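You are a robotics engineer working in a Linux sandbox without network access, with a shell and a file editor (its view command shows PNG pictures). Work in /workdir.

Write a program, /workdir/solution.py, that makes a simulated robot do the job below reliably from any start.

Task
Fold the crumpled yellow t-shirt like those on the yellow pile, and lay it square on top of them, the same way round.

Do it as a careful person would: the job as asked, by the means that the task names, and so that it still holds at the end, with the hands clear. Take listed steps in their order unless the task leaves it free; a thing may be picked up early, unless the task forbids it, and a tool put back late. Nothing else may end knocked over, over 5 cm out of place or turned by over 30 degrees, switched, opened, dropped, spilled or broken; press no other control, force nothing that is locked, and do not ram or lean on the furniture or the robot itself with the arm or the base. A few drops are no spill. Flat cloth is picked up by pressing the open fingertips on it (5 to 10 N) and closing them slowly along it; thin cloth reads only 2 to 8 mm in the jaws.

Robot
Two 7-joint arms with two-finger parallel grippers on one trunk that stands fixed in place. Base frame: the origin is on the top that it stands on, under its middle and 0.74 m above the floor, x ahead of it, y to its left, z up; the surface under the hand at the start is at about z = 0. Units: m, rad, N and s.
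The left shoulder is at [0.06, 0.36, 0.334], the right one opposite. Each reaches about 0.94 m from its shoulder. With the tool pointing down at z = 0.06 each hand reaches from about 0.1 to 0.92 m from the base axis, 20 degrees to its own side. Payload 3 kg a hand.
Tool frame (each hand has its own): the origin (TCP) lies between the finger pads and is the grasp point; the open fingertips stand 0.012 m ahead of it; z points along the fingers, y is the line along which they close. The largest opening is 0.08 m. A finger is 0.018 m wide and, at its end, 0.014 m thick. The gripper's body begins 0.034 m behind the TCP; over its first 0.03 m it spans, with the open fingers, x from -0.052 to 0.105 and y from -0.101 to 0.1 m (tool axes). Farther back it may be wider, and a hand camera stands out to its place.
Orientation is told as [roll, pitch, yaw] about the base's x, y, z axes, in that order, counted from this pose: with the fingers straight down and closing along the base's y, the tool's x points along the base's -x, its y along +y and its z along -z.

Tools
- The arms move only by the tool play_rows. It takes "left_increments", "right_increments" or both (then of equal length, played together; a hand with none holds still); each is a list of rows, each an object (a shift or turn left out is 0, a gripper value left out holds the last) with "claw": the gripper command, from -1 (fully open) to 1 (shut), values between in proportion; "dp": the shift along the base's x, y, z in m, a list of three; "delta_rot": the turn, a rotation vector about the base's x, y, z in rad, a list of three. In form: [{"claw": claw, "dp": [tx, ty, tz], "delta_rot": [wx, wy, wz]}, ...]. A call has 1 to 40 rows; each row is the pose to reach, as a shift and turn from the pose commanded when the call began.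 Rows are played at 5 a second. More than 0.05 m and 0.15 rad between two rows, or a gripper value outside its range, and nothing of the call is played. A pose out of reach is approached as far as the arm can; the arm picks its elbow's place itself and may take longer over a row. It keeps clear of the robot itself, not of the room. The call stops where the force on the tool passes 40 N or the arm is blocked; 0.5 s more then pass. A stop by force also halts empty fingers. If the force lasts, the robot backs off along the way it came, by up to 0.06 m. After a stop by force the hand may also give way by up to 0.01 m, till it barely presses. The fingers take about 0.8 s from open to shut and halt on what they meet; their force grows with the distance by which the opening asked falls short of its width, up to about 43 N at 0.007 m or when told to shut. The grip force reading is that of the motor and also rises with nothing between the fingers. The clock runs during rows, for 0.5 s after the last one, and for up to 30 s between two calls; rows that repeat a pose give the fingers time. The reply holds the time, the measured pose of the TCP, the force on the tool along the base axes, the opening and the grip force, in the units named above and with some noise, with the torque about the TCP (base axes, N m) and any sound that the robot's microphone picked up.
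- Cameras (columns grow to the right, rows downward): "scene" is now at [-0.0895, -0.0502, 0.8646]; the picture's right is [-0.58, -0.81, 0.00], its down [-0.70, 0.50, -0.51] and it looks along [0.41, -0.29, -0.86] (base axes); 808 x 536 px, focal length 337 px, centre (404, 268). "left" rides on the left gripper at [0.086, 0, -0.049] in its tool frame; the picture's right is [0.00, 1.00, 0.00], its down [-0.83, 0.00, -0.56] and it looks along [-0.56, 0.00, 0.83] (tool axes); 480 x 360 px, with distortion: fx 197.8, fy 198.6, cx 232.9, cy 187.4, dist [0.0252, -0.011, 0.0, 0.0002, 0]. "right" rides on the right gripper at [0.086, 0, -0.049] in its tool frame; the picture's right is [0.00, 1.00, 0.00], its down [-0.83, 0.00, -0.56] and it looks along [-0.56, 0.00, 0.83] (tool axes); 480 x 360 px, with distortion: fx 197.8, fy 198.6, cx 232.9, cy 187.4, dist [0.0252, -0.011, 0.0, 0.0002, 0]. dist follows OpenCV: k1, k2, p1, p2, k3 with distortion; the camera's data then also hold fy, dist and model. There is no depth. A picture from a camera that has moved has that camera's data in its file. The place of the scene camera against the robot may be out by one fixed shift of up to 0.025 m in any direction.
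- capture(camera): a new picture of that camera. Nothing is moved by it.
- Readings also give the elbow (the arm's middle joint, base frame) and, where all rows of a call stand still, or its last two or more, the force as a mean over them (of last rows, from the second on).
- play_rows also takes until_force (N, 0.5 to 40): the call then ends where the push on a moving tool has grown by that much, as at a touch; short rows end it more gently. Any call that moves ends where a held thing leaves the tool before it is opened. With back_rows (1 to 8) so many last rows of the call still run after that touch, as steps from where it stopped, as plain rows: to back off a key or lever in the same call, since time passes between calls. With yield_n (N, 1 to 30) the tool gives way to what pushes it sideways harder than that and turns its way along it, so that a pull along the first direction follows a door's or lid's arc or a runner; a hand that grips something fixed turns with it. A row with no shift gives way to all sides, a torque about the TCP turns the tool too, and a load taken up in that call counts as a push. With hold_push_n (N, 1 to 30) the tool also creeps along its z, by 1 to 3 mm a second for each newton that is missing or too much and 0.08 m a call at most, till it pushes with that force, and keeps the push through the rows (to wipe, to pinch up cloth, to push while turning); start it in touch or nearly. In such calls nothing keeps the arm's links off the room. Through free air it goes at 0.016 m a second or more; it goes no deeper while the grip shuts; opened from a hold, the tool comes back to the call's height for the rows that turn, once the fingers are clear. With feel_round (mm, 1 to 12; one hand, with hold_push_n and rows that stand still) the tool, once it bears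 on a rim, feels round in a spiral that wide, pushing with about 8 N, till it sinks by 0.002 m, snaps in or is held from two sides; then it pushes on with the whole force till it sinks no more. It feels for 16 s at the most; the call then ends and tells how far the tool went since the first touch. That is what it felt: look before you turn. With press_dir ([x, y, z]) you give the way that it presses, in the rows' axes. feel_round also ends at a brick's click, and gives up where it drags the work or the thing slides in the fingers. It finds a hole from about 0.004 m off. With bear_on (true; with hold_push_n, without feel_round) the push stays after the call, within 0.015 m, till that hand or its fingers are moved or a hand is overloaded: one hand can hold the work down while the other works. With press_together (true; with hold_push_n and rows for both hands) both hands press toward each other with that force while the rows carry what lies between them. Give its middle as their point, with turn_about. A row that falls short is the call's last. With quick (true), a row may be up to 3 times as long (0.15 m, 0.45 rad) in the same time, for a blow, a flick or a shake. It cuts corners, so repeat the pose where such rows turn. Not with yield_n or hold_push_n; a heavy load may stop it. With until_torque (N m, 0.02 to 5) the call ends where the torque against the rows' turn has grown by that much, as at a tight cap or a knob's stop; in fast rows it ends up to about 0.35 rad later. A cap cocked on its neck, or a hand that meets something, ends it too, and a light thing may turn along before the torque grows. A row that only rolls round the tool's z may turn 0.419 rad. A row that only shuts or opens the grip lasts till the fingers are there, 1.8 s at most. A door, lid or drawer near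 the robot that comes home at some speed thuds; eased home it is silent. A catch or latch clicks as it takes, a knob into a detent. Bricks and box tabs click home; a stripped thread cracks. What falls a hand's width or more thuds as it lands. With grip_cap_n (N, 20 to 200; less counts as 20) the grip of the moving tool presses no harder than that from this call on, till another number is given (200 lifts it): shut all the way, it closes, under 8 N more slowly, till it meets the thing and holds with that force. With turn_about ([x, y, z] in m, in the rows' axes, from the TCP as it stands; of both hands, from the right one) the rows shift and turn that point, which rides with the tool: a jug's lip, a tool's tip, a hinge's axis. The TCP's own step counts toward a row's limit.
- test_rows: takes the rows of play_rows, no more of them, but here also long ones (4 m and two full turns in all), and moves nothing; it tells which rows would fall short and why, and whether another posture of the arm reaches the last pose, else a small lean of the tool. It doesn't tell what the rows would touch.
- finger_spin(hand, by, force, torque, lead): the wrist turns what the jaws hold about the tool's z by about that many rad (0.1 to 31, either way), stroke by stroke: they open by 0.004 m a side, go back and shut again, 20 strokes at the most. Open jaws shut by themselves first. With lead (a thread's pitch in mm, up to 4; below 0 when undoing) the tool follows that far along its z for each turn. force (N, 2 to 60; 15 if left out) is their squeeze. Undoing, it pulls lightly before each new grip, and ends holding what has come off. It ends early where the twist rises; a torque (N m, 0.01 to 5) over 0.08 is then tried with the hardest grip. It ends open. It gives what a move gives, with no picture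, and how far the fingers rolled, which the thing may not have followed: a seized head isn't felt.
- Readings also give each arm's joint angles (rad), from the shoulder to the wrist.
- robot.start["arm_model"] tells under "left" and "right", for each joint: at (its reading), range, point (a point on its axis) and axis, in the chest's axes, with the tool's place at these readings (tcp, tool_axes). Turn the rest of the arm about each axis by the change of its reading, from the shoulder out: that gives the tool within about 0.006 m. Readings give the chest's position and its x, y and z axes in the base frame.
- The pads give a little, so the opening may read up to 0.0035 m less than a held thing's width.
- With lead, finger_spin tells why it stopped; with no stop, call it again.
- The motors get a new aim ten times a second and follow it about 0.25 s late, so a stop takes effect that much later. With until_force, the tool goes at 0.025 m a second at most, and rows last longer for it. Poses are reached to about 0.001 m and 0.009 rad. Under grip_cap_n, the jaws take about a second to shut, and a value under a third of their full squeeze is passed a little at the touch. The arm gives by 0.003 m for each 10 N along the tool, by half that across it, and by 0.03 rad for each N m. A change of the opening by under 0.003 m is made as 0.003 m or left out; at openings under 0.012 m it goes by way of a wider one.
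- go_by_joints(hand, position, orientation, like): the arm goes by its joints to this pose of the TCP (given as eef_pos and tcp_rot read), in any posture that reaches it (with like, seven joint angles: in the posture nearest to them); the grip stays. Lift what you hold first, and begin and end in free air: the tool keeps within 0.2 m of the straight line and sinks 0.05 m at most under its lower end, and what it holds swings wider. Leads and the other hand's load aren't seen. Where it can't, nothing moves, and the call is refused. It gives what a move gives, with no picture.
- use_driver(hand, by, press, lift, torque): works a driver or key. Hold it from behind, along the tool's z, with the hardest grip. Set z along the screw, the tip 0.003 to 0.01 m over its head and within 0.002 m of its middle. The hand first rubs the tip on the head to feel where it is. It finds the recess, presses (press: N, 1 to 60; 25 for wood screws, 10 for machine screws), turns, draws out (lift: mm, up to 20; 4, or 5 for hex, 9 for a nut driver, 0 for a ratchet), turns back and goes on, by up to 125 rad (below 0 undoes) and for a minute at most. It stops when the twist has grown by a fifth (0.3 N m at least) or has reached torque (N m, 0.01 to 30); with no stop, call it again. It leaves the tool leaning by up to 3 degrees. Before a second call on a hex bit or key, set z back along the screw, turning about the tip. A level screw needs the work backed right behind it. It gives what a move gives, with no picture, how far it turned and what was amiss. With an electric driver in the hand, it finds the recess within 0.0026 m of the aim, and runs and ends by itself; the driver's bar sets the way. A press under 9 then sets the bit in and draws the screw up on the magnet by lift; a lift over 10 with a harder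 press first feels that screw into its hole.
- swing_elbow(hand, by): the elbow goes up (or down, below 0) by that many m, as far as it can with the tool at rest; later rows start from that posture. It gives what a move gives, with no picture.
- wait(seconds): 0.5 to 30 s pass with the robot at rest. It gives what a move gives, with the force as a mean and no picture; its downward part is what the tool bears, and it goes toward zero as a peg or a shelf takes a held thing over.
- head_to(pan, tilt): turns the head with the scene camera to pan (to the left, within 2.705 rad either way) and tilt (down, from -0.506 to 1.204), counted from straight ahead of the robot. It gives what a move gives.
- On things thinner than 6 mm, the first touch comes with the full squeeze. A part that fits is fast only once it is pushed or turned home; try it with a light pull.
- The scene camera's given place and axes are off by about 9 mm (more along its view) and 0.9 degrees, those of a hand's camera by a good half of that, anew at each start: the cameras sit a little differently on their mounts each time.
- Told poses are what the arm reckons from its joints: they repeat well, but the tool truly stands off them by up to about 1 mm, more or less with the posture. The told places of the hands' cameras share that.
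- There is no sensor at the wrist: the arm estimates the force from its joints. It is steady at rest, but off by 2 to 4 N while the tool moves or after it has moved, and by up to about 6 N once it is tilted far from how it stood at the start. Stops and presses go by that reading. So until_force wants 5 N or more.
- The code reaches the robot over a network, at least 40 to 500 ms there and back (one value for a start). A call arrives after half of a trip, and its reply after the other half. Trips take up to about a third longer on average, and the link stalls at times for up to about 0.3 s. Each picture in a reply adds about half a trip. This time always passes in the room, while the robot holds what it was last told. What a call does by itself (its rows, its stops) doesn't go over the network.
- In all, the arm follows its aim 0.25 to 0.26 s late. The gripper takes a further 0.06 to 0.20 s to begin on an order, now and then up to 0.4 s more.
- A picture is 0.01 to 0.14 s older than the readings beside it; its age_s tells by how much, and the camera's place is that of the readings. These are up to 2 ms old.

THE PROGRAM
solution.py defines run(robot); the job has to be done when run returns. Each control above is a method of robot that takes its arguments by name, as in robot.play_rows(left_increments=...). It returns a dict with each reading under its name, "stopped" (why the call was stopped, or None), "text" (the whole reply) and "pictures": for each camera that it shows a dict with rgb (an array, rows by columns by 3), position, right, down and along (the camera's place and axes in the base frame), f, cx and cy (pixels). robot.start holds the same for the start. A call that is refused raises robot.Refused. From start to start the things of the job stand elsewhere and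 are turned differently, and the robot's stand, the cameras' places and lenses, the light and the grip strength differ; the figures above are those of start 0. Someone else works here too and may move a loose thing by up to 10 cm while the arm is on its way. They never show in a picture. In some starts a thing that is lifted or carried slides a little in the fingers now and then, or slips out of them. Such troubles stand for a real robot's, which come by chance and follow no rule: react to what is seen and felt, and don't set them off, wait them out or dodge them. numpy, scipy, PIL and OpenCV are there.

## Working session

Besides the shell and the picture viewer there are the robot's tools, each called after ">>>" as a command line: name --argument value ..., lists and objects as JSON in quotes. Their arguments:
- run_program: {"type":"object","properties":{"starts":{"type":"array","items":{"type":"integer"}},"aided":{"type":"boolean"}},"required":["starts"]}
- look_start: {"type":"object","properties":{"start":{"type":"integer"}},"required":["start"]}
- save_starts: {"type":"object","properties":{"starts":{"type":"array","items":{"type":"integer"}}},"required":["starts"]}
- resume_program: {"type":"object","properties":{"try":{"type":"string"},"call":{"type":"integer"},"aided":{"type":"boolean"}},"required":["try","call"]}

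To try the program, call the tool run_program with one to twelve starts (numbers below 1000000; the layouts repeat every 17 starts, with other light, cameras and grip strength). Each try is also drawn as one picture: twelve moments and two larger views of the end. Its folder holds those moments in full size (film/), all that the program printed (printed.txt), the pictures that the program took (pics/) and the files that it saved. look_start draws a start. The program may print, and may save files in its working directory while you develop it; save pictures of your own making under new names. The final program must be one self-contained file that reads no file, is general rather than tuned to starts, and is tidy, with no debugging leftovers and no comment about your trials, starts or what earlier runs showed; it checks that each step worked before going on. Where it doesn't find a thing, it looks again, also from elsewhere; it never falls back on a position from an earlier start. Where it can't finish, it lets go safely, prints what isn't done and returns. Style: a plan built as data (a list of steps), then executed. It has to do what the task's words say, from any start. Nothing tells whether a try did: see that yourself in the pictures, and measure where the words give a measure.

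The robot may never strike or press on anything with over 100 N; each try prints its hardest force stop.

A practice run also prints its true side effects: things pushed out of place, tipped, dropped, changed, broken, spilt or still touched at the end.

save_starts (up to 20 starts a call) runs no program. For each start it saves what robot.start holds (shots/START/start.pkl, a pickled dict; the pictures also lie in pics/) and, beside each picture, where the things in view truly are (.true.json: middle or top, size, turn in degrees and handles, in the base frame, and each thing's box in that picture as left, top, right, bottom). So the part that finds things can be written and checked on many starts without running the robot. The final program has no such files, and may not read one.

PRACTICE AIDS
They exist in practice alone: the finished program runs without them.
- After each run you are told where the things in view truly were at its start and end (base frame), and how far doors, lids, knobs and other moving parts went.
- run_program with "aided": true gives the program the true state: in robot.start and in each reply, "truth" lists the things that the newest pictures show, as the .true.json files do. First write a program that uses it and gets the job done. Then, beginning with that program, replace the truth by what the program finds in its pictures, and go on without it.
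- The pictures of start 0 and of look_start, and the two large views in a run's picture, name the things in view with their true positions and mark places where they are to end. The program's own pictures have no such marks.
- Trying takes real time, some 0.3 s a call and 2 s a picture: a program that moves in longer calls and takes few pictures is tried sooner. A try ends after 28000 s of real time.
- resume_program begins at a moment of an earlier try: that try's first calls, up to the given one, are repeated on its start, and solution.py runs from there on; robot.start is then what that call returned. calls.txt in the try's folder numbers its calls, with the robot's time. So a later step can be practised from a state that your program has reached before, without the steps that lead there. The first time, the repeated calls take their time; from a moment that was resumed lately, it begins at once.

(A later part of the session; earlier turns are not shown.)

```bash
cd /workdir && cat src/motion.py
```

```text
"""Opens out a crumpled t-shirt, folds it like those on the pile and lays it on top of them."""

import math
from collections import Counter, namedtuple

import cv2
import numpy as np
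from scipy import ndimage, optimize
from scipy.spatial.transform import Rotation

HANDS = ("left", "right")
OTHER = {"left": "right", "right": "left"}
SIDE = {"left": 1.0, "right": -1.0}
OUTWARD = np.array([1.0, 0.0])


class Setback(Exception):
    """Something isn't as the plan needs it."""


def require(condition, trouble):
    if not condition:
        raise Setback(trouble)


def hand_at(y):
    return "left" if y > 0 else "right"


def unit(vector):
    vector = np.asarray(vector, float)
    return vector / max(np.linalg.norm(vector), 1e-9)


def heading(vector):
    return math.atan2(vector[1], vector[0])


def direction(angle):
    return np.array([math.cos(angle), math.sin(angle)])


def across(vector):
    """The vector turned a quarter turn to the left."""
    return np.array([-vector[1], vector[0]])


def wrap(angle, middle=0.0, period=2 * math.pi):
    return middle + (angle - middle + period / 2) % period - period / 2


# ---------------------------------------------------------------- arms

SHOULDER = {"left": np.array([0.06, 0.36, 0.334]), "right": np.array([0.06, -0.36, 0.334])}
UPPER_ARM, FOREARM, ELBOW_OFFSET = 0.3266, 0.3928, 0.2554
WRIST_BACK, WRIST_ASIDE = 0.207, 0.088
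LEAST_WRIST_REACH = 0.245       # nearer to its shoulder, the arm swings its elbow round
MOST_WRIST_REACH = 0.70
MOST_BACK_TILT = 0.55           # of the upper arm: a wall stands close behind the robot
INWARD_YAW = {"left": -math.pi / 2, "right": math.pi / 2}
GRIPPER_BODY = np.array([[x, side * y, 0.034] for side in (1, -1)
                         for x, y in ((0.035, 0.1), (-0.035, 0.1), (0.052, 0.04), (-0.105, 0.04))])
HELD_WIDTHS = (0.0006, 0.02)    # what shut jaws read with cloth between them
MAX_ROWS = 40
ROW_TIME = 0.2


class Pose(namedtuple("Pose", "xy z yaw lean")):
    """A tool pose: the fingers are tipped toward the level vector lean, by its length in rad."""

    def __new__(cls, xy, z, yaw, lean=(0.0, 0.0)):
        return super().__new__(cls, np.array(xy, float), float(z), float(yaw), np.array(lean, float))

    @property
    def position(self):
        return np.append(self.xy, self.z)

    @property
    def rotation(self):
        return Rotation.from_rotvec([self.lean[1], -self.lean[0], 0.0]) * Rotation.from_rotvec([0.0, 0.0, self.yaw])

    @classmethod
    def of(cls, position, rotation, near_yaw):
        fingers = rotation.apply([0.0, 0.0, -1.0])
        lean = unit(fingers[:2]) * math.acos(np.clip(-fingers[2], -1, 1))
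        yaw = (cls((0, 0), 0, 0, lean).rotation.inv() * rotation).as_rotvec()[2]
        return cls(position[:2], position[2], wrap(yaw, near_yaw), lean)

    def at(self, z):
        return Pose(self.xy, z, self.yaw, self.lean)

    def shifted(self, xy, z=0.0):
        return Pose(self.xy + xy, self.z + z, self.yaw, self.lean)

    def toward(self, goal, share):
        return Pose(*(here + share * (there - here) for here, there in zip(self, goal)))


def arm_posture(hand, position, leans):
    """The wrist's distance from the shoulder and the upper arm's backward tilt, for each lean of the tool."""
    angle = np.linalg.norm(leans, axis=1, keepdims=True)
    back = np.column_stack([-leans * np.sinc(angle / math.pi), np.cos(angle)])
    flange = position + WRIST_BACK * back - SHOULDER[hand]
    aside = np.array([0.0, 0.0, 0.3]) - flange
    aside -= back * (aside * back).sum(1, keepdims=True)
    wrist = flange + WRIST_ASIDE * aside / np.linalg.norm(aside, axis=1, keepdims=True)
    reach = np.linalg.norm(wrist, axis=1)
    spread = np.arccos(np.clip((UPPER_ARM ** 2 + reach ** 2 - FOREARM ** 2) / (2 * UPPER_ARM * reach), -1, 1))
    return reach, spread + ELBOW_OFFSET - np.arccos(wrist[:, 2] / reach)


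def easiest(hand, position, leans):
    """The index of the first lean that suits the arm best."""
    reach, tilt = arm_posture(hand, position, leans)
    strain = np.max([0.0 * reach, LEAST_WRIST_REACH - reach, reach - MOST_WRIST_REACH, 0.3 * (tilt - MOST_BACK_TILT)], axis=0)
    return int(strain.argmin())


def eased(hand, pose):
    """The pose with its fingers tipped toward the robot as far as a cramped arm needs."""
    leans = pose.lean - np.outer(np.arange(0.0, 1.35, 0.005), OUTWARD)
    if arm_posture(hand, pose.position, leans[:1])[0][0] > MOST_WRIST_REACH:
        return pose
    return Pose(pose.xy, pose.z, pose.yaw, leans[easiest(hand, pose.position, leans)])


def with_tips_at(hand, pose, z, gap):
    """The pose raised or lowered till the lowest corner of its open fingertips is at height z."""
    corners = [[x, y, -0.012] for x in (0.009, -0.009) for y in (gap / 2 + 0.007, -gap / 2 - 0.007)]
    return pose.at(z - eased(hand, pose.at(z + 0.015)).rotation.apply(corners)[:, 2].min())


class Arms:
    """Queues rows for both hands and plays them in as few calls as possible."""

    def __init__(self, robot):
        self.robot = robot
        self.state = robot.start
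        self.table_edge = math.inf
        self.forget()

    def forget(self):
        """Drops the queue and goes on from where the hands are."""
        self.goal = {hand: self.measured(hand) for hand in HANDS}
        self.aim = dict(self.goal)
        self.queue = []

    def measured(self, hand):
        rotation = Rotation.from_euler("xyz", self.state[hand + "_tcp_rot"])
        return Pose.of(self.state[hand + "_eef_pos"], rotation, 0.7 * INWARD_YAW[hand])

    def holds(self, hand):
        return HELD_WIDTHS[0] < self.state[hand + "_width"] < HELD_WIDTHS[1]

    def fitted(self, hand, pose):
        """The pose as the arm can take it, with the gripper's body off the table."""
        pose = eased(hand, pose)
        body = pose.rotation.apply(GRIPPER_BODY)
        over_table = pose.xy[0] + body[:, 0] < self.table_edge + 0.02
        return pose.at(np.max(0.004 - body[over_table, 2], initial=pose.z))

    def to(self, goals, speed=0.24, rows=1, opening=None):
        """Queues a straight move; a speed over 0.25 m/s uses the robot's long rows."""
        start, self.goal = self.goal, {**self.goal, **goals}

        def poses(share):
            return {hand: self.fitted(hand, start[hand].toward(self.goal[hand], share)) if hand in goals else before[hand]
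                    for hand in HANDS}

        before = self.queue[-1][0] if self.queue else self.aim
        step = speed * ROW_TIME
        shares = np.linspace(0.0, 1.0, 13)
        path = [before] + [poses(share) for share in shares[1:]]
        cost = np.cumsum([0.0] + [1e-6 + max(
            max(np.linalg.norm(b[hand].position - a[hand].position) / step,
                (b[hand].rotation * a[hand].rotation.inv()).magnitude() / np.clip(2.2 * step, 0.1, 0.3))
            for hand in HANDS) for a, b in zip(path, path[1:])])
        rows = max(rows, math.ceil(cost[-1]))
        claws = {hand: float(np.clip(1.0 - gap / 0.04, -1.0, 1.0)) for hand, gap in (opening or {}).items()}
        for share in np.interp(np.arange(1, rows + 1) / rows * cost[-1], cost, shares):
            self.queue.append((poses(share), claws, speed > 0.25))
        return self

    def by(self, hands, xy=(0.0, 0.0), z=0.0, **how):
        return self.to({hand: self.goal[hand].shifted(xy, z) for hand in hands}, **how)

    def rest(self, seconds, opening=None):
        return self.to({}, rows=max(1, round(seconds / ROW_TIME)), opening=opening)

    def rows_for(self, hand, part):
        aim, rows = self.aim[hand], []
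        for poses, claws, _ in part:
            rows.append({"dp": (poses[hand].position - aim.position).tolist(),
                         "delta_rot": (poses[hand].rotation * aim.rotation.inv()).as_rotvec().tolist()})
            if hand in claws:
                rows[-1]["claw"] = claws[hand]
        return rows if any("claw" in row or np.abs(row["dp"] + row["delta_rot"]).max() > 1e-6 for row in rows) else None

    def play(self, **options):
        """Plays the queue; returns why it was stopped, or None."""
        queue, self.queue = self.queue, []
        for first in range(0, len(queue), MAX_ROWS):
            part = queue[first:first + MAX_ROWS]
            rows = {hand: self.rows_for(hand, part) for hand in HANDS}
            moving = [hand for hand in HANDS if rows[hand]]
            if not moving:
                self.state = self.robot.wait(seconds=max(0.5, ROW_TIME * len(part)))
                continue
            quick = {"quick": True} if any(row[2] for row in part) else {}
            self.state = self.robot.play_rows(**{hand + "_increments": rows[hand] for hand in moving}, **quick, **options)
            astray = [hand for hand in moving
                      if np.linalg.norm(part[-1][0][hand].position - self.measured(hand).position) > 0.015]
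            if self.state["stopped"] or astray:
                self.aim.update({hand: self.measured(hand) for hand in moving})
                self.goal = dict(self.aim)
                return self.state["stopped"] or "the %s hand fell short" % astray[0]
            self.aim.update({hand: part[-1][0][hand] for hand in moving})
        return None

    def go(self, holding=()):
        """Plays the queue, which has to run to its end with cloth still in the holding hands."""
        trouble = self.play()
        require(not trouble, trouble)
        require(all(self.holds(hand) for hand in holding), "the cloth slipped out of the fingers")

    def shut(self, hands, gap):
        """Shuts the jaws, going on where the push on the table halts them; tells whether they all hold cloth."""
        for _ in range(3):
            if not self.rest(0.2, dict.fromkeys(hands, gap / 2)).rest(0.2, dict.fromkeys(hands, 0.0)).play():
                break
        return all(self.holds(hand) for hand in hands)

    def unwind(self, hand):
        """Brings an elbow that has swung sideways back over its arm."""
        angles = self.state[hand + "_joint angles"]
        if abs(angles[2]) > 0.2:
            like = [angles[0] + angles[2], angles[1], 0.0, angles[3], 0.0, angles[5], angles[6]]
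            try:
                self.state = self.robot.go_by_joints(hand=hand, position=self.state[hand + "_eef_pos"],
                                                     orientation=self.state[hand + "_tcp_rot"], like=like)
            except self.robot.Refused:
                print("The %s arm keeps its posture." % hand)
```

```bash
cd /workdir && sed -n 335,400p src/job.py; cat src/shirt.py; cat src/dev.py; cat src/exp.py; cat build.sh
```

```text
            arms.to({hand: Pose((job.edge - inside, y), z, INWARD_YAW[hand]) for hand, y in sides.items()}).rest(0.2).play()
        job.drape = job.frame = None
    arms.rest(0.4, dict.fromkeys(HANDS, 0.05)).play()
    arms.to({hand: pose.at(max(pose.z, 0.16)) for hand, pose in arms.goal.items()}).play()
    job.clear_hands()


# ---------------------------------------------------------------- folding

FOLD_LINE = 0.094               # of each side fold from the shirt's middle
CREASE_DEPTH = 0.30             # with the first fold this far inside the table's edge, the other sleeve juts over it
HEM_GRIP, SHOULDER_GRIP = 0.408, 0.035
LAID_HEIGHT = 0.014
OVERHANG = 0.042


def fold_line_grips(job):
    """Two points of the draped shirt, at its hem and shoulder, that lie free and on or near a side fold's line."""
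    drape, choices = job.drape, []
    for side in (1.0, -1.0):
        for hem_side in (FOLD_LINE, 0.115, 0.14):
            points = np.array([[HEM_GRIP, side * hem_side], [SHOULDER_GRIP + 0.004, side * (FOLD_LINE + 0.008)]])
            from_crease = drape.in_crease(points)[:, 1]
            xy = drape.on_table(points)
            margins = outside_cut(drape.in_cut(xy, -np.sign(from_crease[1])))
            free = (margins > 0.012) & (from_crease * np.sign(from_crease[1]) > 0.04)
            corner_at_crease = hem_side > 0.13 and abs(from_crease[0]) < 0.035
            if free[1] and (free[0] or corner_at_crease):
                choices.append((hem_side - 0.1 * margins.min(), xy, free[0]))
    require(choices, "the shirt doesn't lie open at a fold line")
    _, xy, hem_free = min(choices, key=lambda choice: choice[0])
    if not hem_free:
        outline, blunt = free_tips(job)
        tip = outline[(np.linalg.norm(outline - xy[0], axis=1) + 0.3 * blunt).argmin()]
        xy[0] = tip - 0.012 * tip_axis(job.sight.cloth, tip)
    return xy[np.argsort(-xy[:, 1])]


def first_fold(job):
    """How far the crease lies from the shirt's middle at the hem and at the shoulder, and how much it bows."""
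    drape = job.drape
    start, along = drape.values[3:5], drape.cut_axes[0]
    ends = np.array([start + along * (down - start[0]) / along[0] for down in (HEM_GRIP, SHOULDER_GRIP)])
    out = drape.table_axes[1]
    crease = [edge_near(job.sight.cloth, xy, -out) @ out for xy in np.linspace(*drape.on_table(ends), 9)[1:-1]]
    return ends[:, 1] * np.sign(start[1]), float(np.ptp(crease))


def first_fold_is_good(job):
    if not job.drape or area_of(job.sight.printed) > 0.0003 or abs(job.drape.cut_axes[0, 0]) < 0.98:
        return False
    offsets, bow = first_fold(job)
    overhang = outline_of(job.sight.cloth)[:, 0].max() - job.edge
    return np.abs(offsets - FOLD_LINE).max() < 0.016 and bow < 0.012 and overhang > 0.012


def fold_first_side(job):
    """Drapes the shirt by the ends of a side fold's line, turning it over each time, till it lies true and face down."""
    for _ in range(6):
        require(job.drape, "the shirt doesn't lie flat")
        xy = fold_line_grips(job)
        along = unit(xy[0] - xy[1])
        slack = 0.014 if abs(job.drape.cut_axes[0, 0]) > 0.99 else 0.028
        pinch(job, {hand: pinch_pose(hand, point, across(along), INWARD_YAW[hand] + heading(along) - math.pi / 2)
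                    for hand, point in zip(HANDS, xy)})
        spread(job, np.linalg.norm(xy[0] - xy[1]) + slack)


# ---------------------------------------------------------------- the shirt's cut

# Points of the flat shirt are (down from the neck line, across from the middle), in m.
HALF_CUT = [(0.010, 0.0), (0.0, 0.054), (0.055, 0.155), (0.115, 0.250), (0.197, 0.203), (0.182, 0.158), (0.420, 0.152)]
CUT = np.array(HALF_CUT + [(down, -side) for down, side in HALF_CUT[:0:-1]])
CUT_LOW, CUT_CELL = np.array([-0.2, -0.45]), 0.001


def cut_distances():
    inside = np.zeros((820, 900), np.uint8)
    cv2.fillPoly(inside, [np.round((CUT - CUT_LOW) / CUT_CELL)[:, ::-1].astype(np.int32)], 1)
    return CUT_CELL * (ndimage.distance_transform_edt(1 - inside) - ndimage.distance_transform_edt(inside))


CUT_DISTANCE = cut_distances()


def outside_cut(points):
    """How far points of the shirt's plane lie outside its outline; below 0 inside."""
    cells = np.moveaxis((points - CUT_LOW) / CUT_CELL, -1, 0)
    return ndimage.map_coordinates(CUT_DISTANCE, cells, order=1, mode="nearest")


def along_outline(polygon, step):
    ends = np.roll(polygon, -1, axis=0)
    return np.vstack([np.linspace(a, b, max(1, round(np.linalg.norm(b - a) / step)), endpoint=False)
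                      for a, b in zip(polygon, ends)])


class Drape:
    """The shirt lying doubled: its crease as (x, y, heading) on the table and as (down, across, heading) in the cut.

    On the table the cloth lies to the left of the crease."""

    def __init__(self, values):
        self.values = np.asarray(values, float)
        self.table_axes, self.cut_axes = (np.array([direction(angle), across(direction(angle))]) for angle in self.values[2::3])

    def in_crease(self, points):
        """Points of the cut as (along the crease, to its left)."""
        return (np.asarray(points) - self.values[3:5]) @ self.cut_axes.T

    def on_table(self, points):
        local = self.in_crease(points)
        return self.values[:2] + np.stack([local[..., 0], np.abs(local[..., 1])], -1) @ self.table_axes

    def in_cut(self, xy, half):
        return self.values[3:5] + ((xy - self.values[:2]) @ self.table_axes.T * [1.0, half]) @ self.cut_axes

    def outside(self, xy):
        within = np.minimum(outside_cut(self.in_cut(xy, 1.0)), outside_cut(self.in_cut(xy, -1.0)))
        return np.maximum(within, (self.values[:2] - xy) @ self.table_axes[1])


def fit_drape(cloth, bare, ends):
    """The drape with its crease near two points that best explains cloth and bare table, and its mean error in m."""
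    middle, along, span = (ends[0] + ends[1]) / 2, unit(ends[0] - ends[1]), np.linalg.norm(ends[0] - ends[1])
    along = along * np.sign((MAP_XY[cloth].mean(0) - middle) @ across(along))
    rim = MAP_XY[cloth & ~shrink(cloth, CELL) & grow(bare, 0.008)]
    known = ((cloth | bare) & grow(cloth, 0.12))[::4, ::4]
    xy, covered = MAP_XY[::4, ::4][known], cloth[::4, ::4][known]

    def drape_for(values):
        return Drape([*(middle + values[0] * across(along)), heading(along) + values[1], *values[2:]])

    def mismatch(values):
        return np.count_nonzero((drape_for(values).outside(xy) < 0) != covered)

    def gaps(values):
        drape = drape_for(values)
        outside = drape.outside(xy)
        return np.concatenate([drape.outside(rim), np.where((outside < 0) != covered, outside, 0.0)])

    edge = along_outline(CUT, 0.02)
    guesses = [np.array([0.0, 0.0, *((a + b) / 2), heading(a - b) + turn])
               for a in edge[edge[:, 1] >= 0] for b in edge for turn in (0.0, math.pi)
               if -0.005 < np.linalg.norm(a - b) - span < 0.06]
    if not guesses or len(rim) < 50:
        return None, math.inf
    best = min((optimize.least_squares(gaps, guess, loss="soft_l1", f_scale=0.004, x_scale=[1, 5, 1, 1, 5], max_nfev=25)
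                for guess in sorted(guesses, key=mismatch)[:8]), key=lambda result: result.cost)
    return drape_for(best.x), float(np.abs(best.fun).sum() / len(rim))


# ================================================================ DEVELOPMENT WRAPPER (not part of the final build)
import os, re, pickle, time, traceback, functools
START = int(re.search(r'start(\d+)', os.getcwd()).group(1)) if 'start' in os.getcwd() else -1
np.set_printoptions(precision=4, suppress=True)
def log(*a):
    with open('log.txt', 'a') as f: _print(*a, file=f)
_print = print
def print(*a): _print(*a); log('!!', *a)
class Log:
    def __init__(self, robot):
        self._r = robot; self.start = robot.start; self.Refused = robot.Refused; self.t0 = time.time(); self.n = 0; self.last = 0; self.clock = 0
    def __getattr__(self, name):
        f = getattr(self._r, name)
        def g(**kw):
            try: res = f(**kw)
            except self.Refused as e:
                self.n += 1; log(f'#{self.n} {name} REFUSED {e}'); raise
            self.n += 1
            if name != 'capture': self.last = self.n; self.clock = res.get('clock')
            s = f"#{self.n} {name} {kw.get('camera','')} real {time.time()-self.t0:.0f} clock {res.get('clock')} {res.get('stopped') or ''}"
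            if 'clock' in res:
                for h in HANDS:
                    if name != 'play_rows' or h + '_increments' in kw:
                        s += f"\n      {h[0]} {res[h+'_eef_pos']} {res[h+'_tcp_rot']} F{res[h+'_ft_force']} w{res[h+'_width']} g{res[h+'_gripper_force']}"
                        s += f"\n        q{h[0]} {res[h+'_joint angles']}"
                extra = [l for l in res['text'].split('\n') if not l.startswith(('left', 'right', 'chest', 'clock', 'head'))]
                if extra: s += '\n      ' + str(extra)
            log(s)
            return res
        return g
D = dict(n=0, rgb=None, im=None, step='', first=None)
def _cell(p): return ((np.asarray(p) - MAP_LOW) / CELL)[..., ::-1]
def _save():
    im = D['im'][::-1, ::-1].copy(); c = int(899 - _cell([0, D['y']])[0]); c = int(np.clip(c, 170, 730))
    im = im[20:290, c-170:c+170].copy()
    cv2.putText(im, f"{START}/{D['n']} {D['step']}", (2, 12), 0, .42, (0, 255, 255)); cv2.putText(im, D['text'], (2, 264), 0, .42, (0, 255, 255))
    cv2.imwrite(f"dbg{D['n']:02d}.png", im)
def draw(rgb, mask=None, y=0.0):
    D['im'] = np.clip(rgb, 0, 255).astype(np.uint8)[..., ::-1].copy(); D['n'] += 1; D['text'] = ''; D['y'] = y
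    if mask is not None: D['im'][grow(mask, CELL) & ~mask] = (255, 0, 255)
    _save()
def mark(pts=(), lines=(), text=''):
    for l in lines: cv2.polylines(D['im'], [np.round(_cell(l)).astype(np.int32)], True, (0, 255, 0), 1)
    for p in pts: cv2.circle(D['im'], tuple(int(v) for v in _cell(p)), 2, (0, 0, 255), -1)
    D['text'] += text + ' '; _save()
    if text: log('  >', text)
def after(owner, name):
    def deco(hook):
        f = owner[name] if isinstance(owner, dict) else getattr(owner, name)
        @functools.wraps(f)
        def g(*a, **k):
            r = f(*a, **k); hook(r, *a, **k); return r
        owner.__setitem__(name, g) if isinstance(owner, dict) else setattr(owner, name, g)
    return deco
G = globals()
@after(View, 'map')
def _(r, *a):
    D['rgb'] = r.rgb
    if D['first'] is None: D['first'] = r.rgb
_look = Job.look
def look(self, *a, **k):
    D['first'] = None; r = _look(self, *a, **k); draw(D['first'], r.cloth, float(MAP_XY[r.cloth][:, 1].mean())); return r
Job.look = look
@after(G, 'fit_drape')
def _(r, *a):
    if r[0] is not None: mark(lines=[r[0].on_table(along_outline(CUT, 0.01))], text=f'e{r[1]:.4f}')
@after(G, 'first_fold')
def _(r, job): mark(text=f'{r[0].round(3)} bow {r[1]:.3f} oh {outline_of(job.sight.cloth)[:, 0].max() - job.edge:.3f}')
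@after(Job, 'measure')
def _(r, *a): mark(lines=[r[0].corners()], text=f'{r[0].length:.3f}x{r[0].width:.3f} +{r[1]:.3f} -{r[2]:.3f} {math.degrees(heading(r[0].axis)):.1f}'); log('   centre', r[0].centre)
@after(G, 'calibrate')
def _(r, *a): log('  > agreeing', r[1])
@after(G, 'search_folded_shirt')
def _(r, job, z, places):
    draw(D['rgb'], None, r[1].centre[1]); mark(lines=[(job.pile or r[1]).corners() if job.on_pile else r[1].corners()], text=f'{r[1].centre.round(3)} {math.degrees(heading(r[1].axis)):.1f} sea {math.degrees(heading(r[2])):.1f}')
_pinch = pinch
def pinch(job, poses, *a, **k):
    mark([p.xy for p in poses.values()]); return _pinch(job, poses, *a, **k)
def _wrap(step):
    def action(job):
        D['step'] = step.action.__name__; log(f'== {step.action.__name__} after call {job.robot.last} clock {job.robot.clock}')
        pickle.dump(({k: v for k, v in job.__dict__.items() if k not in ('robot', 'arms', 'sight', 'drape', 'pile', 'frame')},
                     {k: getattr(job, k) and tuple(getattr(job, k)) for k in ('sight', 'pile', 'frame')}, job.drape and job.drape.values, job.edge), open(f'job_{job.robot.last:03d}_{D["step"]}.pkl', 'wb'))
        if job.mounts: pickle.dump(job.mounts, open('mounts.pkl', 'wb'))
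        if D['step'] in STOP_AT: raise SystemExit
        step.action(job)
    return action
def load_job(robot, path):
    job = Job(Log(robot)); plain, tuples, drape, job.arms.table_edge = pickle.load(open('/workdir/runs/' + path, 'rb')); job.__dict__.update(plain)
    for k, c in (('sight', Sight), ('pile', Frame), ('frame', Frame)): setattr(job, k, tuples[k] and c(*tuples[k]))
    job.drape = None if drape is None else Drape(drape); draw(np.zeros(MAP_SHAPE + (3,)))
    return job
def wrapped(plan, first=None):
    w = {s.action: _wrap(s) for s in plan}; steps = [Step(s.name, w[s.action], [w[f] for f in s.fallbacks]) for s in plan]
    if first: steps.insert(0, Step('jump', lambda job: require(False, 'jump'), [w[G[first]]]))
    return steps
RESUME, STOP_AT, PATIENCE = None, (), 4
def run(robot):
    try:
        if RESUME:
            job = load_job(robot, RESUME); first = re.search(r'job_\d+_(\w+)\.pkl', RESUME).group(1); pd = G['put_down']
            G['put_down'] = lambda job: G.__setitem__('put_down', pd)
        else: job, first = Job(Log(robot)), None
        undone = execute(job, wrapped(PLAN, first), PATIENCE) + execute(job, wrapped(WIND_UP), 3)
        print('undone', undone)
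    except SystemExit: pass
    except Exception: log(traceback.format_exc()); raise
PATIENCE = 2
_cp = check_pile
def _soft(job):
    try: _cp(job)
    except Setback as e: print('SOFT', e)
_soft.__name__ = 'check_pile'
PLAN = [Step(s.name, _soft if s.action is _cp else s.action, [_soft if f is _cp else f for f in s.fallbacks]) for s in PLAN]; check_pile = _soft
cd /workdir && cat src/motion.py src/vision.py src/shirt.py src/job.py > solution.py
[ "$1" = final ] || cat src/dev.py src/exp.py >> solution.py
```

```bash
cd /workdir && cat src/vision.py; ls tools; cat tools/dbg.py tools/lg.sh tools/zoom.py tools/widths.py; ls runs | tail -12; nproc
```

```text
# ---------------------------------------------------------------- pictures and maps

CELL = 0.002
MAP_LOW = np.array([-0.02, -0.80])
MAP_SHAPE = (320, 900)
MAP_XY = MAP_LOW + CELL * np.stack(np.indices(MAP_SHAPE), axis=-1)


def disc(radius):
    size = 2 * round(radius / CELL) + 1
    return cv2.getStructuringElement(cv2.MORPH_ELLIPSE, (size, size))


def grow(mask, radius):
    return cv2.dilate(mask.astype(np.uint8), disc(radius)) > 0


def shrink(mask, radius):
    return cv2.erode(mask.astype(np.uint8), disc(radius)) > 0


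def blobs(mask, least_area):
    """The connected parts of a mask, largest first."""
    count, labels, stats, _ = cv2.connectedComponentsWithStats(mask.astype(np.uint8))
    order = sorted(range(1, count), key=lambda k: -stats[k, cv2.CC_STAT_AREA])
    return [labels == k for k in order if stats[k, cv2.CC_STAT_AREA] * CELL ** 2 >= least_area]


def area_of(mask):
    return float(mask.sum()) * CELL ** 2


def paint(polygon):
    mask = np.zeros(MAP_SHAPE, np.uint8)
    cells = (np.asarray(polygon) - MAP_LOW) / CELL
    cv2.fillPoly(mask, [np.round(8 * cells[:, ::-1]).astype(np.int32)], 1, shift=3)
    return mask > 0


def sample(field, points):
    cells = (np.asarray(points) - MAP_LOW) / CELL
    return ndimage.map_coordinates(field, np.moveaxis(cells, -1, 0), order=1, mode="nearest")


def outline_of(mask):
    contours, _ = cv2.findContours(mask.astype(np.uint8), cv2.RETR_EXTERNAL, cv2.CHAIN_APPROX_NONE)
    return MAP_LOW + CELL * max(contours, key=len)[:, 0, ::-1]


def tips_of(mask):
    """The outline of a mask, and how blunt it is at each point: 0.25 at a square corner, 0.5 on a straight edge."""
    outline, kernel = outline_of(mask), disc(0.03).astype(np.float32)
    return outline, sample(cv2.filter2D(mask.astype(np.float32), -1, kernel / kernel.sum()), outline)


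def tip_axis(mask, tip):
    xy = MAP_XY[mask]
    return unit(tip - xy[np.linalg.norm(xy - tip, axis=1) < 0.04].mean(0))


def edge_near(mask, point, out, reach=0.04):
    """Where a line through the point leaves the mask in the direction out."""
    steps = np.arange(-reach, reach, 0.0005)
    inside = sample(cv2.GaussianBlur(mask.astype(np.float32), (0, 0), 1.0), point + np.outer(steps, out)) > 0.5
    leaving = steps[:-1][inside[:-1] & ~inside[1:]]
    require(len(leaving), "an edge of the shirt isn't where it should be")
    return point + leaving[np.abs(leaving).argmin()] * out


class Frame(namedtuple("Frame", "centre axis length width")):
    """A level rectangle whose length lies along axis."""

    def point(self, along, aside=0.0):
        return self.centre + along * self.axis + aside * across(self.axis)

    def corners(self, margin=0.0):
        return np.array([self.point(along * (self.length / 2 + margin), aside * (self.width / 2 + margin))
                         for along, aside in ((1, 1), (1, -1), (-1, -1), (-1, 1))])

    def outside(self, points):
        """How far points lie outside; below 0 inside."""
        local = (points - self.centre) @ np.column_stack([self.axis, across(self.axis)])
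        return (np.abs(local) - [self.length / 2, self.width / 2]).max(-1)


def fit_frame(mask, toward):
    """The rectangle that most of a mask's outline follows, with its axis near a given direction."""
    outline = outline_of(mask)
    centre, _, degrees = cv2.minAreaRect(outline.astype(np.float32))
    angle = wrap(math.radians(degrees), heading(toward), math.pi / 2)
    sizes = [np.ptp(outline @ direction(angle + turn)) for turn in (0.0, math.pi / 2)]

    def frame_for(values):
        return Frame(values[:2], direction(values[2]), *values[3:])

    return frame_for(optimize.least_squares(lambda values: frame_for(values).outside(outline) + CELL / 2, [*centre, angle, *sizes],
                                            loss="soft_l1", f_scale=0.002, x_scale=[1, 1, 8, 1, 1]).x)


class View:
    """One picture with its camera; mount is the camera's error (shift, turn) in its own axes."""

    def __init__(self, name, picture, mount=np.zeros(6)):
        self.name, self.picture = name, picture
        told = np.column_stack([picture["right"], picture["down"], picture["along"]])
        self.axes = told @ Rotation.from_rotvec(mount[3:]).as_matrix()
        self.place = np.asarray(picture["position"], float) + told @ mount[:3]
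        self.focal = np.array([picture["f"], picture.get("fy", picture["f"])])
        self.centre = np.array([picture["cx"], picture["cy"]])
        self.radial = picture.get("dist", [0.0, 0.0])[:2]

    def swell(self, ray):
        square = np.minimum((ray ** 2).sum(-1, keepdims=True), 3.0)
        return 1.0 + self.radial[0] * square + self.radial[1] * square ** 2

    def pixels(self, xy, z):
        local = (xy - self.place[:2]) @ self.axes[:2] + (z - self.place[2]) * self.axes[2]
        ray = local[..., :2] / np.maximum(local[..., 2:], 1e-3)
        return self.centre + self.focal * ray * self.swell(ray)

    def ground(self, pixels, z):
        seen = ray = (pixels - self.centre) / self.focal
        for _ in range(3):
            ray = seen / self.swell(ray)
        sight = ray @ self.axes[:, :2].T + self.axes[:, 2]
        return self.place[:2] + sight[..., :2] * (z - self.place[2]) / sight[..., 2:]

    def map(self, z):
        """The picture redrawn from above on a level plane."""
        return Colours(self.picture["rgb"], self.pixels(MAP_XY, z))


def chroma(rgb):
    log = np.log(rgb + 8.0)
    return log[..., 0] - log[..., 1], log[..., 2] - log[..., 1], log.mean(-1)


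class Colours:
    """A picture sampled at a grid of pixels and sorted by colour, measured against the table's blue."""

    def __init__(self, rgb, pixels):
        rgb = cv2.GaussianBlur(rgb.astype(np.float32), (0, 0), 0.6)
        red, blue, _ = chroma(rgb[::3, ::3])
        bluish = (blue - red > 0.25) & (blue > 0.1)
        usable = bluish.sum() > 200
        table_red, table_blue = (np.median(red[bluish]), np.median(blue[bluish])) if usable else (-0.18, 0.25)
        pixels = pixels.astype(np.float32)
        self.seen = ((pixels > 1) & (pixels < np.array(rgb.shape[1::-1]) - 2)).all(-1)
        self.rgb = cv2.remap(rgb, pixels[..., 0], pixels[..., 1], cv2.INTER_LINEAR)
        red, blue, self.light = chroma(self.rgb)
        red, blue = red - table_red, blue - table_blue
        off_grey = red + 0.7 * blue
        self.table = self.seen & (np.abs(off_grey) < 0.08) & (blue > -0.11)
        self.yellow = self.seen & (blue < -0.5) & ((red > 0.08) | (self.rgb[..., 0] > 245)) & (off_grey < -0.11)
        self.sun = self.seen & (red > 0.45) & (blue < -0.7) & (red + blue > -0.33)
        self.sea = self.seen & (off_grey < -0.11) & (red < 0.03) & (blue > -0.3)
        self.floor = self.seen & (off_grey > 0.12) & (blue > -0.58)
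        self.cloth = self.seen & ((off_grey < -0.11) | (blue < -0.7) & (red > 0.3))

    def prints(self):
        """The middle of each whole sun that is printed on a shirt, with the direction from it to the sea below."""
        for sun in blobs(self.sun, 0.0008):
            middle = MAP_XY[sun].mean(0)
            for sea in blobs(self.sea & grow(sun, 0.09), 0.002)[:1]:
                yield middle, unit(MAP_XY[sea].mean(0) - middle)

    def grain(self):
        """The table's fine mottling, and where it is clearly visible."""
        weight = shrink(cv2.medianBlur(self.table.astype(np.uint8), 5), 0.008).astype(np.float32)

        def smooth(sigma):
            return cv2.GaussianBlur(self.light * weight, (0, 0), sigma) / (cv2.GaussianBlur(weight, (0, 0), sigma) + 1e-4)

        return np.clip(smooth(1.2) - smooth(4.0), -0.012, 0.012) * weight, weight


def match_grain(first, second, reach):
    """Pairs of map points at which two maps show the same patch of table."""
    (grain_a, weight_a), (grain_b, weight_b) = first, second
    half, pairs = 22, []
    edge = half + reach
    grain_b = np.pad(grain_b, edge)
    cover = cv2.blur(weight_a * weight_b, (2 * half + 1, 2 * half + 1))
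    for i in range(half, MAP_SHAPE[0] - half, half):
        for j in range(half, MAP_SHAPE[1] - half, half):
            if cover[i, j] < 0.7:
                continue
            score = cv2.matchTemplate(grain_b[i:i + 2 * edge + 1, j:j + 2 * edge + 1],
                                      grain_a[i - half:i + half + 1, j - half:j + half + 1], cv2.TM_CCOEFF_NORMED)
            r, c = np.unravel_index(score.argmax(), score.shape)
            if score[r, c] < 0.35 or not (0 < r < 2 * reach and 0 < c < 2 * reach):
                continue
            fine = [0.5 * (before - after) / (before - 2 * peak + after - 1e-9)
                    for before, peak, after in (score[r - 1:r + 2, c], score[r, c - 1:c + 2])]
            pairs.append([MAP_XY[i, j], MAP_XY[i, j] + CELL * (np.array([r, c]) + fine - reach)])
    return np.array(pairs).reshape(-1, 2, 2)


def calibrate(shots):
    """Finds the mount errors under which all pictures show the table's grain at the same places."""
    names = ("scene",) + HANDS
    spread = np.array([[0.015] * 3 + [0.012] * 3] + [[0.004] * 3 + [0.007] * 3] * 2)
    mounts = np.zeros((3, 6))

    def views_for(values):
        return [View(name, picture, values[names.index(name)]) for name, picture in shots]

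    def gaps(values, matches):
        views = views_for(values)
        return np.concatenate([views[a].ground(pixels_a, 0.0) - views[b].ground(pixels_b, 0.0)
                               for a, b, pixels_a, pixels_b in matches])

    def misfit(scaled, matches, slack):
        gap = gaps(scaled.reshape(3, 6) * spread, matches) / slack
        return np.concatenate([(gap / np.sqrt(1.0 + (gap ** 2).sum(1, keepdims=True) / 4.0)).ravel(), scaled])

    agreeing = 0
    for reach, slacks in ((30, (0.02, 0.008, 0.003)), (5, (0.0015,))):
        views = views_for(mounts)
        grains = [view.map(0.0).grain() for view in views]
        matches = []
        for b in range(len(views)):
            for a in range(b):
                if views[a].name != "scene" or views[b].name != "scene":
                    pairs = match_grain(grains[a], grains[b], reach)
                    matches.append((a, b, views[a].pixels(pairs[:, 0], 0.0), views[b].pixels(pairs[:, 1], 0.0)))
        for slack in slacks:
            mounts = spread * optimize.least_squares(misfit, (mounts / spread).ravel(), args=(matches, slack),
                                                     max_nfev=15).x.reshape(3, 6)
        agreeing = int((np.linalg.norm(gaps(mounts, matches), axis=1) < 0.003).sum())
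    return dict(zip(names, mounts)), agreeing
dbg.py
dry.py
fake.py
kin.py
lg.sh
qdata.py
show.py
t_cal.py
t_fit.py
t_pile.py
t_sun.py
vis.py
widths.py
zoom.py
import sys,glob
sys.path.insert(0,'/workdir/tools')
from vis import *
import re,os; os.system('rm -f /workdir/pics/o.png')
n=int(sys.argv[1]); only=[int(x) for x in sys.argv[2].split(',')] if len(sys.argv)>2 and sys.argv[2]!='-' else None
lo=int(sys.argv[3]) if len(sys.argv)>3 else 0; hi=int(sys.argv[4]) if len(sys.argv)>4 else 999
runs=sorted(glob.glob(f'/workdir/runs/{n:03d}_*'),key=lambda r:int(re.search(r'start(\d+)',r).group(1)))
ims=[]
for r in runs:
    if only and int(re.search(r'start(\d+)',r).group(1)) not in only: continue
    fs=sorted(glob.glob(r+'/dbg*.png'))[lo:hi]
    for f in fs:
        im=cv2.imread(f)
        if im.shape[1]==900:
            t=im[:20,195:575].copy(); im=im[:270,335:715].copy(); im[-20:]=t
        ims.append(im)
im=tile(ims,max(1,min(len(ims),1900//max(i.shape[1] for i in ims))))
cv2.imwrite('/workdir/pics/o.png',im)
grep -v " T \[" /workdir/runs/$1/log.txt | grep -v "  q[lr] " | grep -v "^#.*capture" | grep -v "\['stops so far[^']*'\]" | cut -c1-220
# zoom.py MOUNTRUN z xlo xhi ylo yhi png...  -> calibrated top views with a grid
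import sys,pickle,glob; sys.path.insert(0,'/workdir/tools')
from vis import *
exec(open('/workdir/src/motion.py').read()); exec(open('/workdir/src/vision.py').read())
def top(png,mounts,z,xr,yr,res=0.001):
    n=png[:-4].split('_')[-1]; pic=load(png); v=View(n,pic,mounts[n])
    xs=np.arange(xr[1],xr[0],-res); ys=np.arange(yr[1],yr[0],-res)
    uv=v.pixels(np.stack(np.meshgrid(xs,ys,indexing='ij'),-1),z).astype(np.float32)
    im=cv2.remap(np.ascontiguousarray(pic['rgb'][...,::-1]),uv[...,0],uv[...,1],cv2.INTER_CUBIC); o=im.copy()
    for x in np.arange(np.ceil(xr[0]*20),np.floor(xr[1]*20)+1)/20:
        r=int(round((xr[1]-x)/res)); cv2.line(o,(0,r),(im.shape[1],r),(255,255,255),1)
        for I in (im,o): cv2.putText(I,f'{x:.2f}',(2,r-2),0,.4,(255,255,255))
    for y in np.arange(np.ceil(yr[0]*20),np.floor(yr[1]*20)+1)/20:
        c=int(round((yr[1]-y)/res)); cv2.line(o,(c,0),(c,im.shape[0]),(255,255,255),1)
        for I in (im,o): cv2.putText(I,f'{y:.2f}',(c+2,12),0,.35,(255,255,255))
    im=cv2.addWeighted(im,.85,o,.15,0); cv2.putText(im,'/'.join(png.split('/')[-3::2]),(40,im.shape[0]-8),0,.5,(0,255,255))
    return im
if __name__=='__main__':
    a=sys.argv; z,x0,x1,y0,y1=map(float,a[2:7])
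    ims=[top(p,pickle.load(open((f'/workdir/runs/{a[1]}' if a[1]!='-' else p.split('/pics')[0])+'/mounts.pkl','rb')),z,(x0,x1),(y0,y1)) for p in a[7:]]
    im=tile(ims,min(len(ims),max(1,1900//ims[0].shape[1])))
    cv2.imwrite('/workdir/pics/o.png',im)
import sys,re
for r in sys.argv[1:]:
    L=open(f'/workdir/runs/{r}/log.txt').read().split('\n'); print(r); low={}
    for i,l in enumerate(L):
        m=re.match(r'      ([lr]) \[(.*?), (.*?), (.*?)\] .* F\[(.*)\] w(\S+) g(\S+)',l)
        if m:
            h,x,y,z,F,w,g=m.groups()
            if float(z)<0.03 and 0.025<float(w)<0.055: low[h]=(z,F.split(', ')[2])
            if abs(float(z)-0.38)<0.003: print('    ',h,'y',y,'w',w,'z,F at pinch',low.get(h),end='' if h=='l' else '\n')
        elif l.startswith(('  >','==','!!')): print(l[:100])
031_start16
032_start16
033_start16
034_start16
035_start16
036_start16
037_start17
037_start18
037_start20
037_start25
037_start29
037_start33
2
```

```bash
cd /workdir && python tools/dbg.py 37 18,25 && python tools/widths.py 037_start18 037_start25 | head -120
```

```text
037_start18
== survey after call 0 clock 0
  > agreeing 566
== find_pile after call 5 clock 6.9
  > [0.303 0.353] 1.5 sea 1.1
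== make_room after call 11 clock 14.3
== open_out after call 13 clock 17.7
     l y 0.2038 w 0.0035 z,F at pinch ('0.0149', '4.8')     r y -0.204 w 0.0035 z,F at pinch ('0.0184', '9.6')
  > e0.0046
== fold_first_side after call 30 clock 58.9
     l y 0.1989 w 0.0024 z,F at pinch ('0.0145', '12.6')     r y -0.198 w 0.0046 z,F at pinch ('0.0161', '20.8')
  > e0.0061
  > [0.129 0.066] bow 0.006 oh 0.018
     l y 0.1993 w 0.0021 z,F at pinch ('0.014', '3.4')     r y -0.1982 w 0.0032 z,F at pinch ('0.0145', '7.0')
  > e0.0061
     l y 0.1981 w 0.0028 z,F at pinch ('0.0139', '3.0')     r y -0.1994 w 0.0038 z,F at pinch ('0.0163', '1.2')
  > e0.0040
     l y 0.1985 w 0.0032 z,F at pinch ('0.0153', '4.2')     r y -0.199 w 0.0032 z,F at pinch ('0.015', '3.2')
  > e0.0036
     l y 0.1913 w 0.0038 z,F at pinch ('0.0156', '3.0')     r y -0.1919 w 0.0042 z,F at pinch ('0.0147', '12.7')
  > e0.0043
  > [0.076 0.062] bow 0.005 oh -0.002
     l y 0.1919 w 0.0035 z,F at pinch ('0.0154', '3.0')     r y -0.1917 w 0.0038 z,F at pinch ('0.0149', '1.9')
  > e0.0042
!! Couldn't fold in the first side: the first fold doesn't come out straight
== open_out after call 95 clock 220.4
     l y 0.2158 w 0.0032 z,F at pinch ('0.0145', '6.6')     r y -0.2154 w 0.0032 z,F at pinch ('0.0146', '2.6')
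  > e0.0059
== fold_first_side after call 110 clock 254.3
     l y 0.1955 w 0.0035 z,F at pinch ('0.0165', '3.2')     r y -0.1958 w 0.0038 z,F at pinch ('0.0148', '3.2')
  > e0.0147
!! Couldn't fold in the first side: the shirt doesn't lie flat
== open_out after call 124 clock 284.1
     l y 0.218 w 0.0028 z,F at pinch ('0.0144', '4.8')     r y -0.2179 w 0.0024 z,F at pinch ('0.0179', '11.4')
  > e0.0050
== fold_first_side after call 141 clock 332.5
!! Couldn't fold in the first side: the shirt doesn't lie open at a fold line
== return_pile after call 145 clock 337.7
== retire after call 145 clock 337.7
!! undone ['fold in the first side', 'fold in the second side', 'check the side folds', 'give the ha
037_start25
== survey after call 0 clock 0
  > agreeing 667
== find_pile after call 5 clock 6.9
  > [0.304 0.353] 1.3 sea 0.3
== make_room after call 11 clock 14.3
== open_out after call 14 clock 18.9
     l y 0.2064 w 0.0029 z,F at pinch ('0.016', '11.6')     r y -0.2056 w 0.0032 z,F at pinch ('0.0186', '8.1')
  > e0.0049
== fold_first_side after call 31 clock 64.0
     l y 0.199 w 0.0025 z,F at pinch ('0.0171', '13.6')     r y -0.1988 w 0.0032 z,F at pinch ('0.0147', '8.0')
  > e0.0059
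     l y 0.1991 w 0.0029 z,F at pinch ('0.0166', '12.8')     r y -0.1983 w 0.0036 z,F at pinch ('0.015', '2.5')
  > e0.0050
     l y 0.1921 w 0.0043 z,F at pinch ('0.0146', '12.5')     r y -0.1917 w 0.0041 z,F at pinch ('0.0146', '8.1')
  > e0.0053
  > [0.065 0.056] bow 0.009 oh -0.002
     l y 0.192 w 0.0036 z,F at pinch ('0.0152', '5.8')     r y -0.1914 w 0.0043 z,F at pinch ('0.0147', '4.3')
  > e0.0059
     l y 0.1922 w 0.004 z,F at pinch ('0.0146', '9.2')     r y -0.1921 w 0.0038 z,F at pinch ('0.0148', '3.1')
  > e0.0057
  > [0.062 0.053] bow 0.007 oh -0.014
     l y 0.1926 w 0.0038 z,F at pinch ('0.0149', '9.3')     r y -0.1916 w 0.004 z,F at pinch ('0.0146', '5.4')
  > e0.0063
!! Couldn't fold in the first side: the first fold doesn't come out straight
== open_out after call 95 clock 234.1
     l y 0.2303 w 0.0027 z,F at pinch ('0.0149', '8.7')     r y -0.23 w 0.0029 z,F at pinch ('0.0149', '2.7')
  > e0.0024
== fold_first_side after call 110 clock 275.7
     l y 0.1896 w 0.0038 z,F at pinch ('0.0181', '12.7')     r y -0.1893 w 0.0031 z,F at pinch ('0.0142', '11.8')
  > e0.0131
!! Couldn't fold in the first side: the shirt doesn't lie flat
== open_out after call 124 clock 312.0
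     l y 0.2065 w 0.0041 z,F at pinch ('0.0163', '13.0')     r y -0.2057 w 0.0032 z,F at pinch ('0.0168', '8.3')
  > e0.0114
== fold_first_side after call 140 clock 352.2
!! Couldn't fold in the first side: the shirt doesn't lie open at a fold line
== return_pile after call 144 clock 357.4
== retire after call 144 clock 357.4
!! undone ['fold in the first side', 'fold in the second side', 'check the side folds', 'give the ha
```

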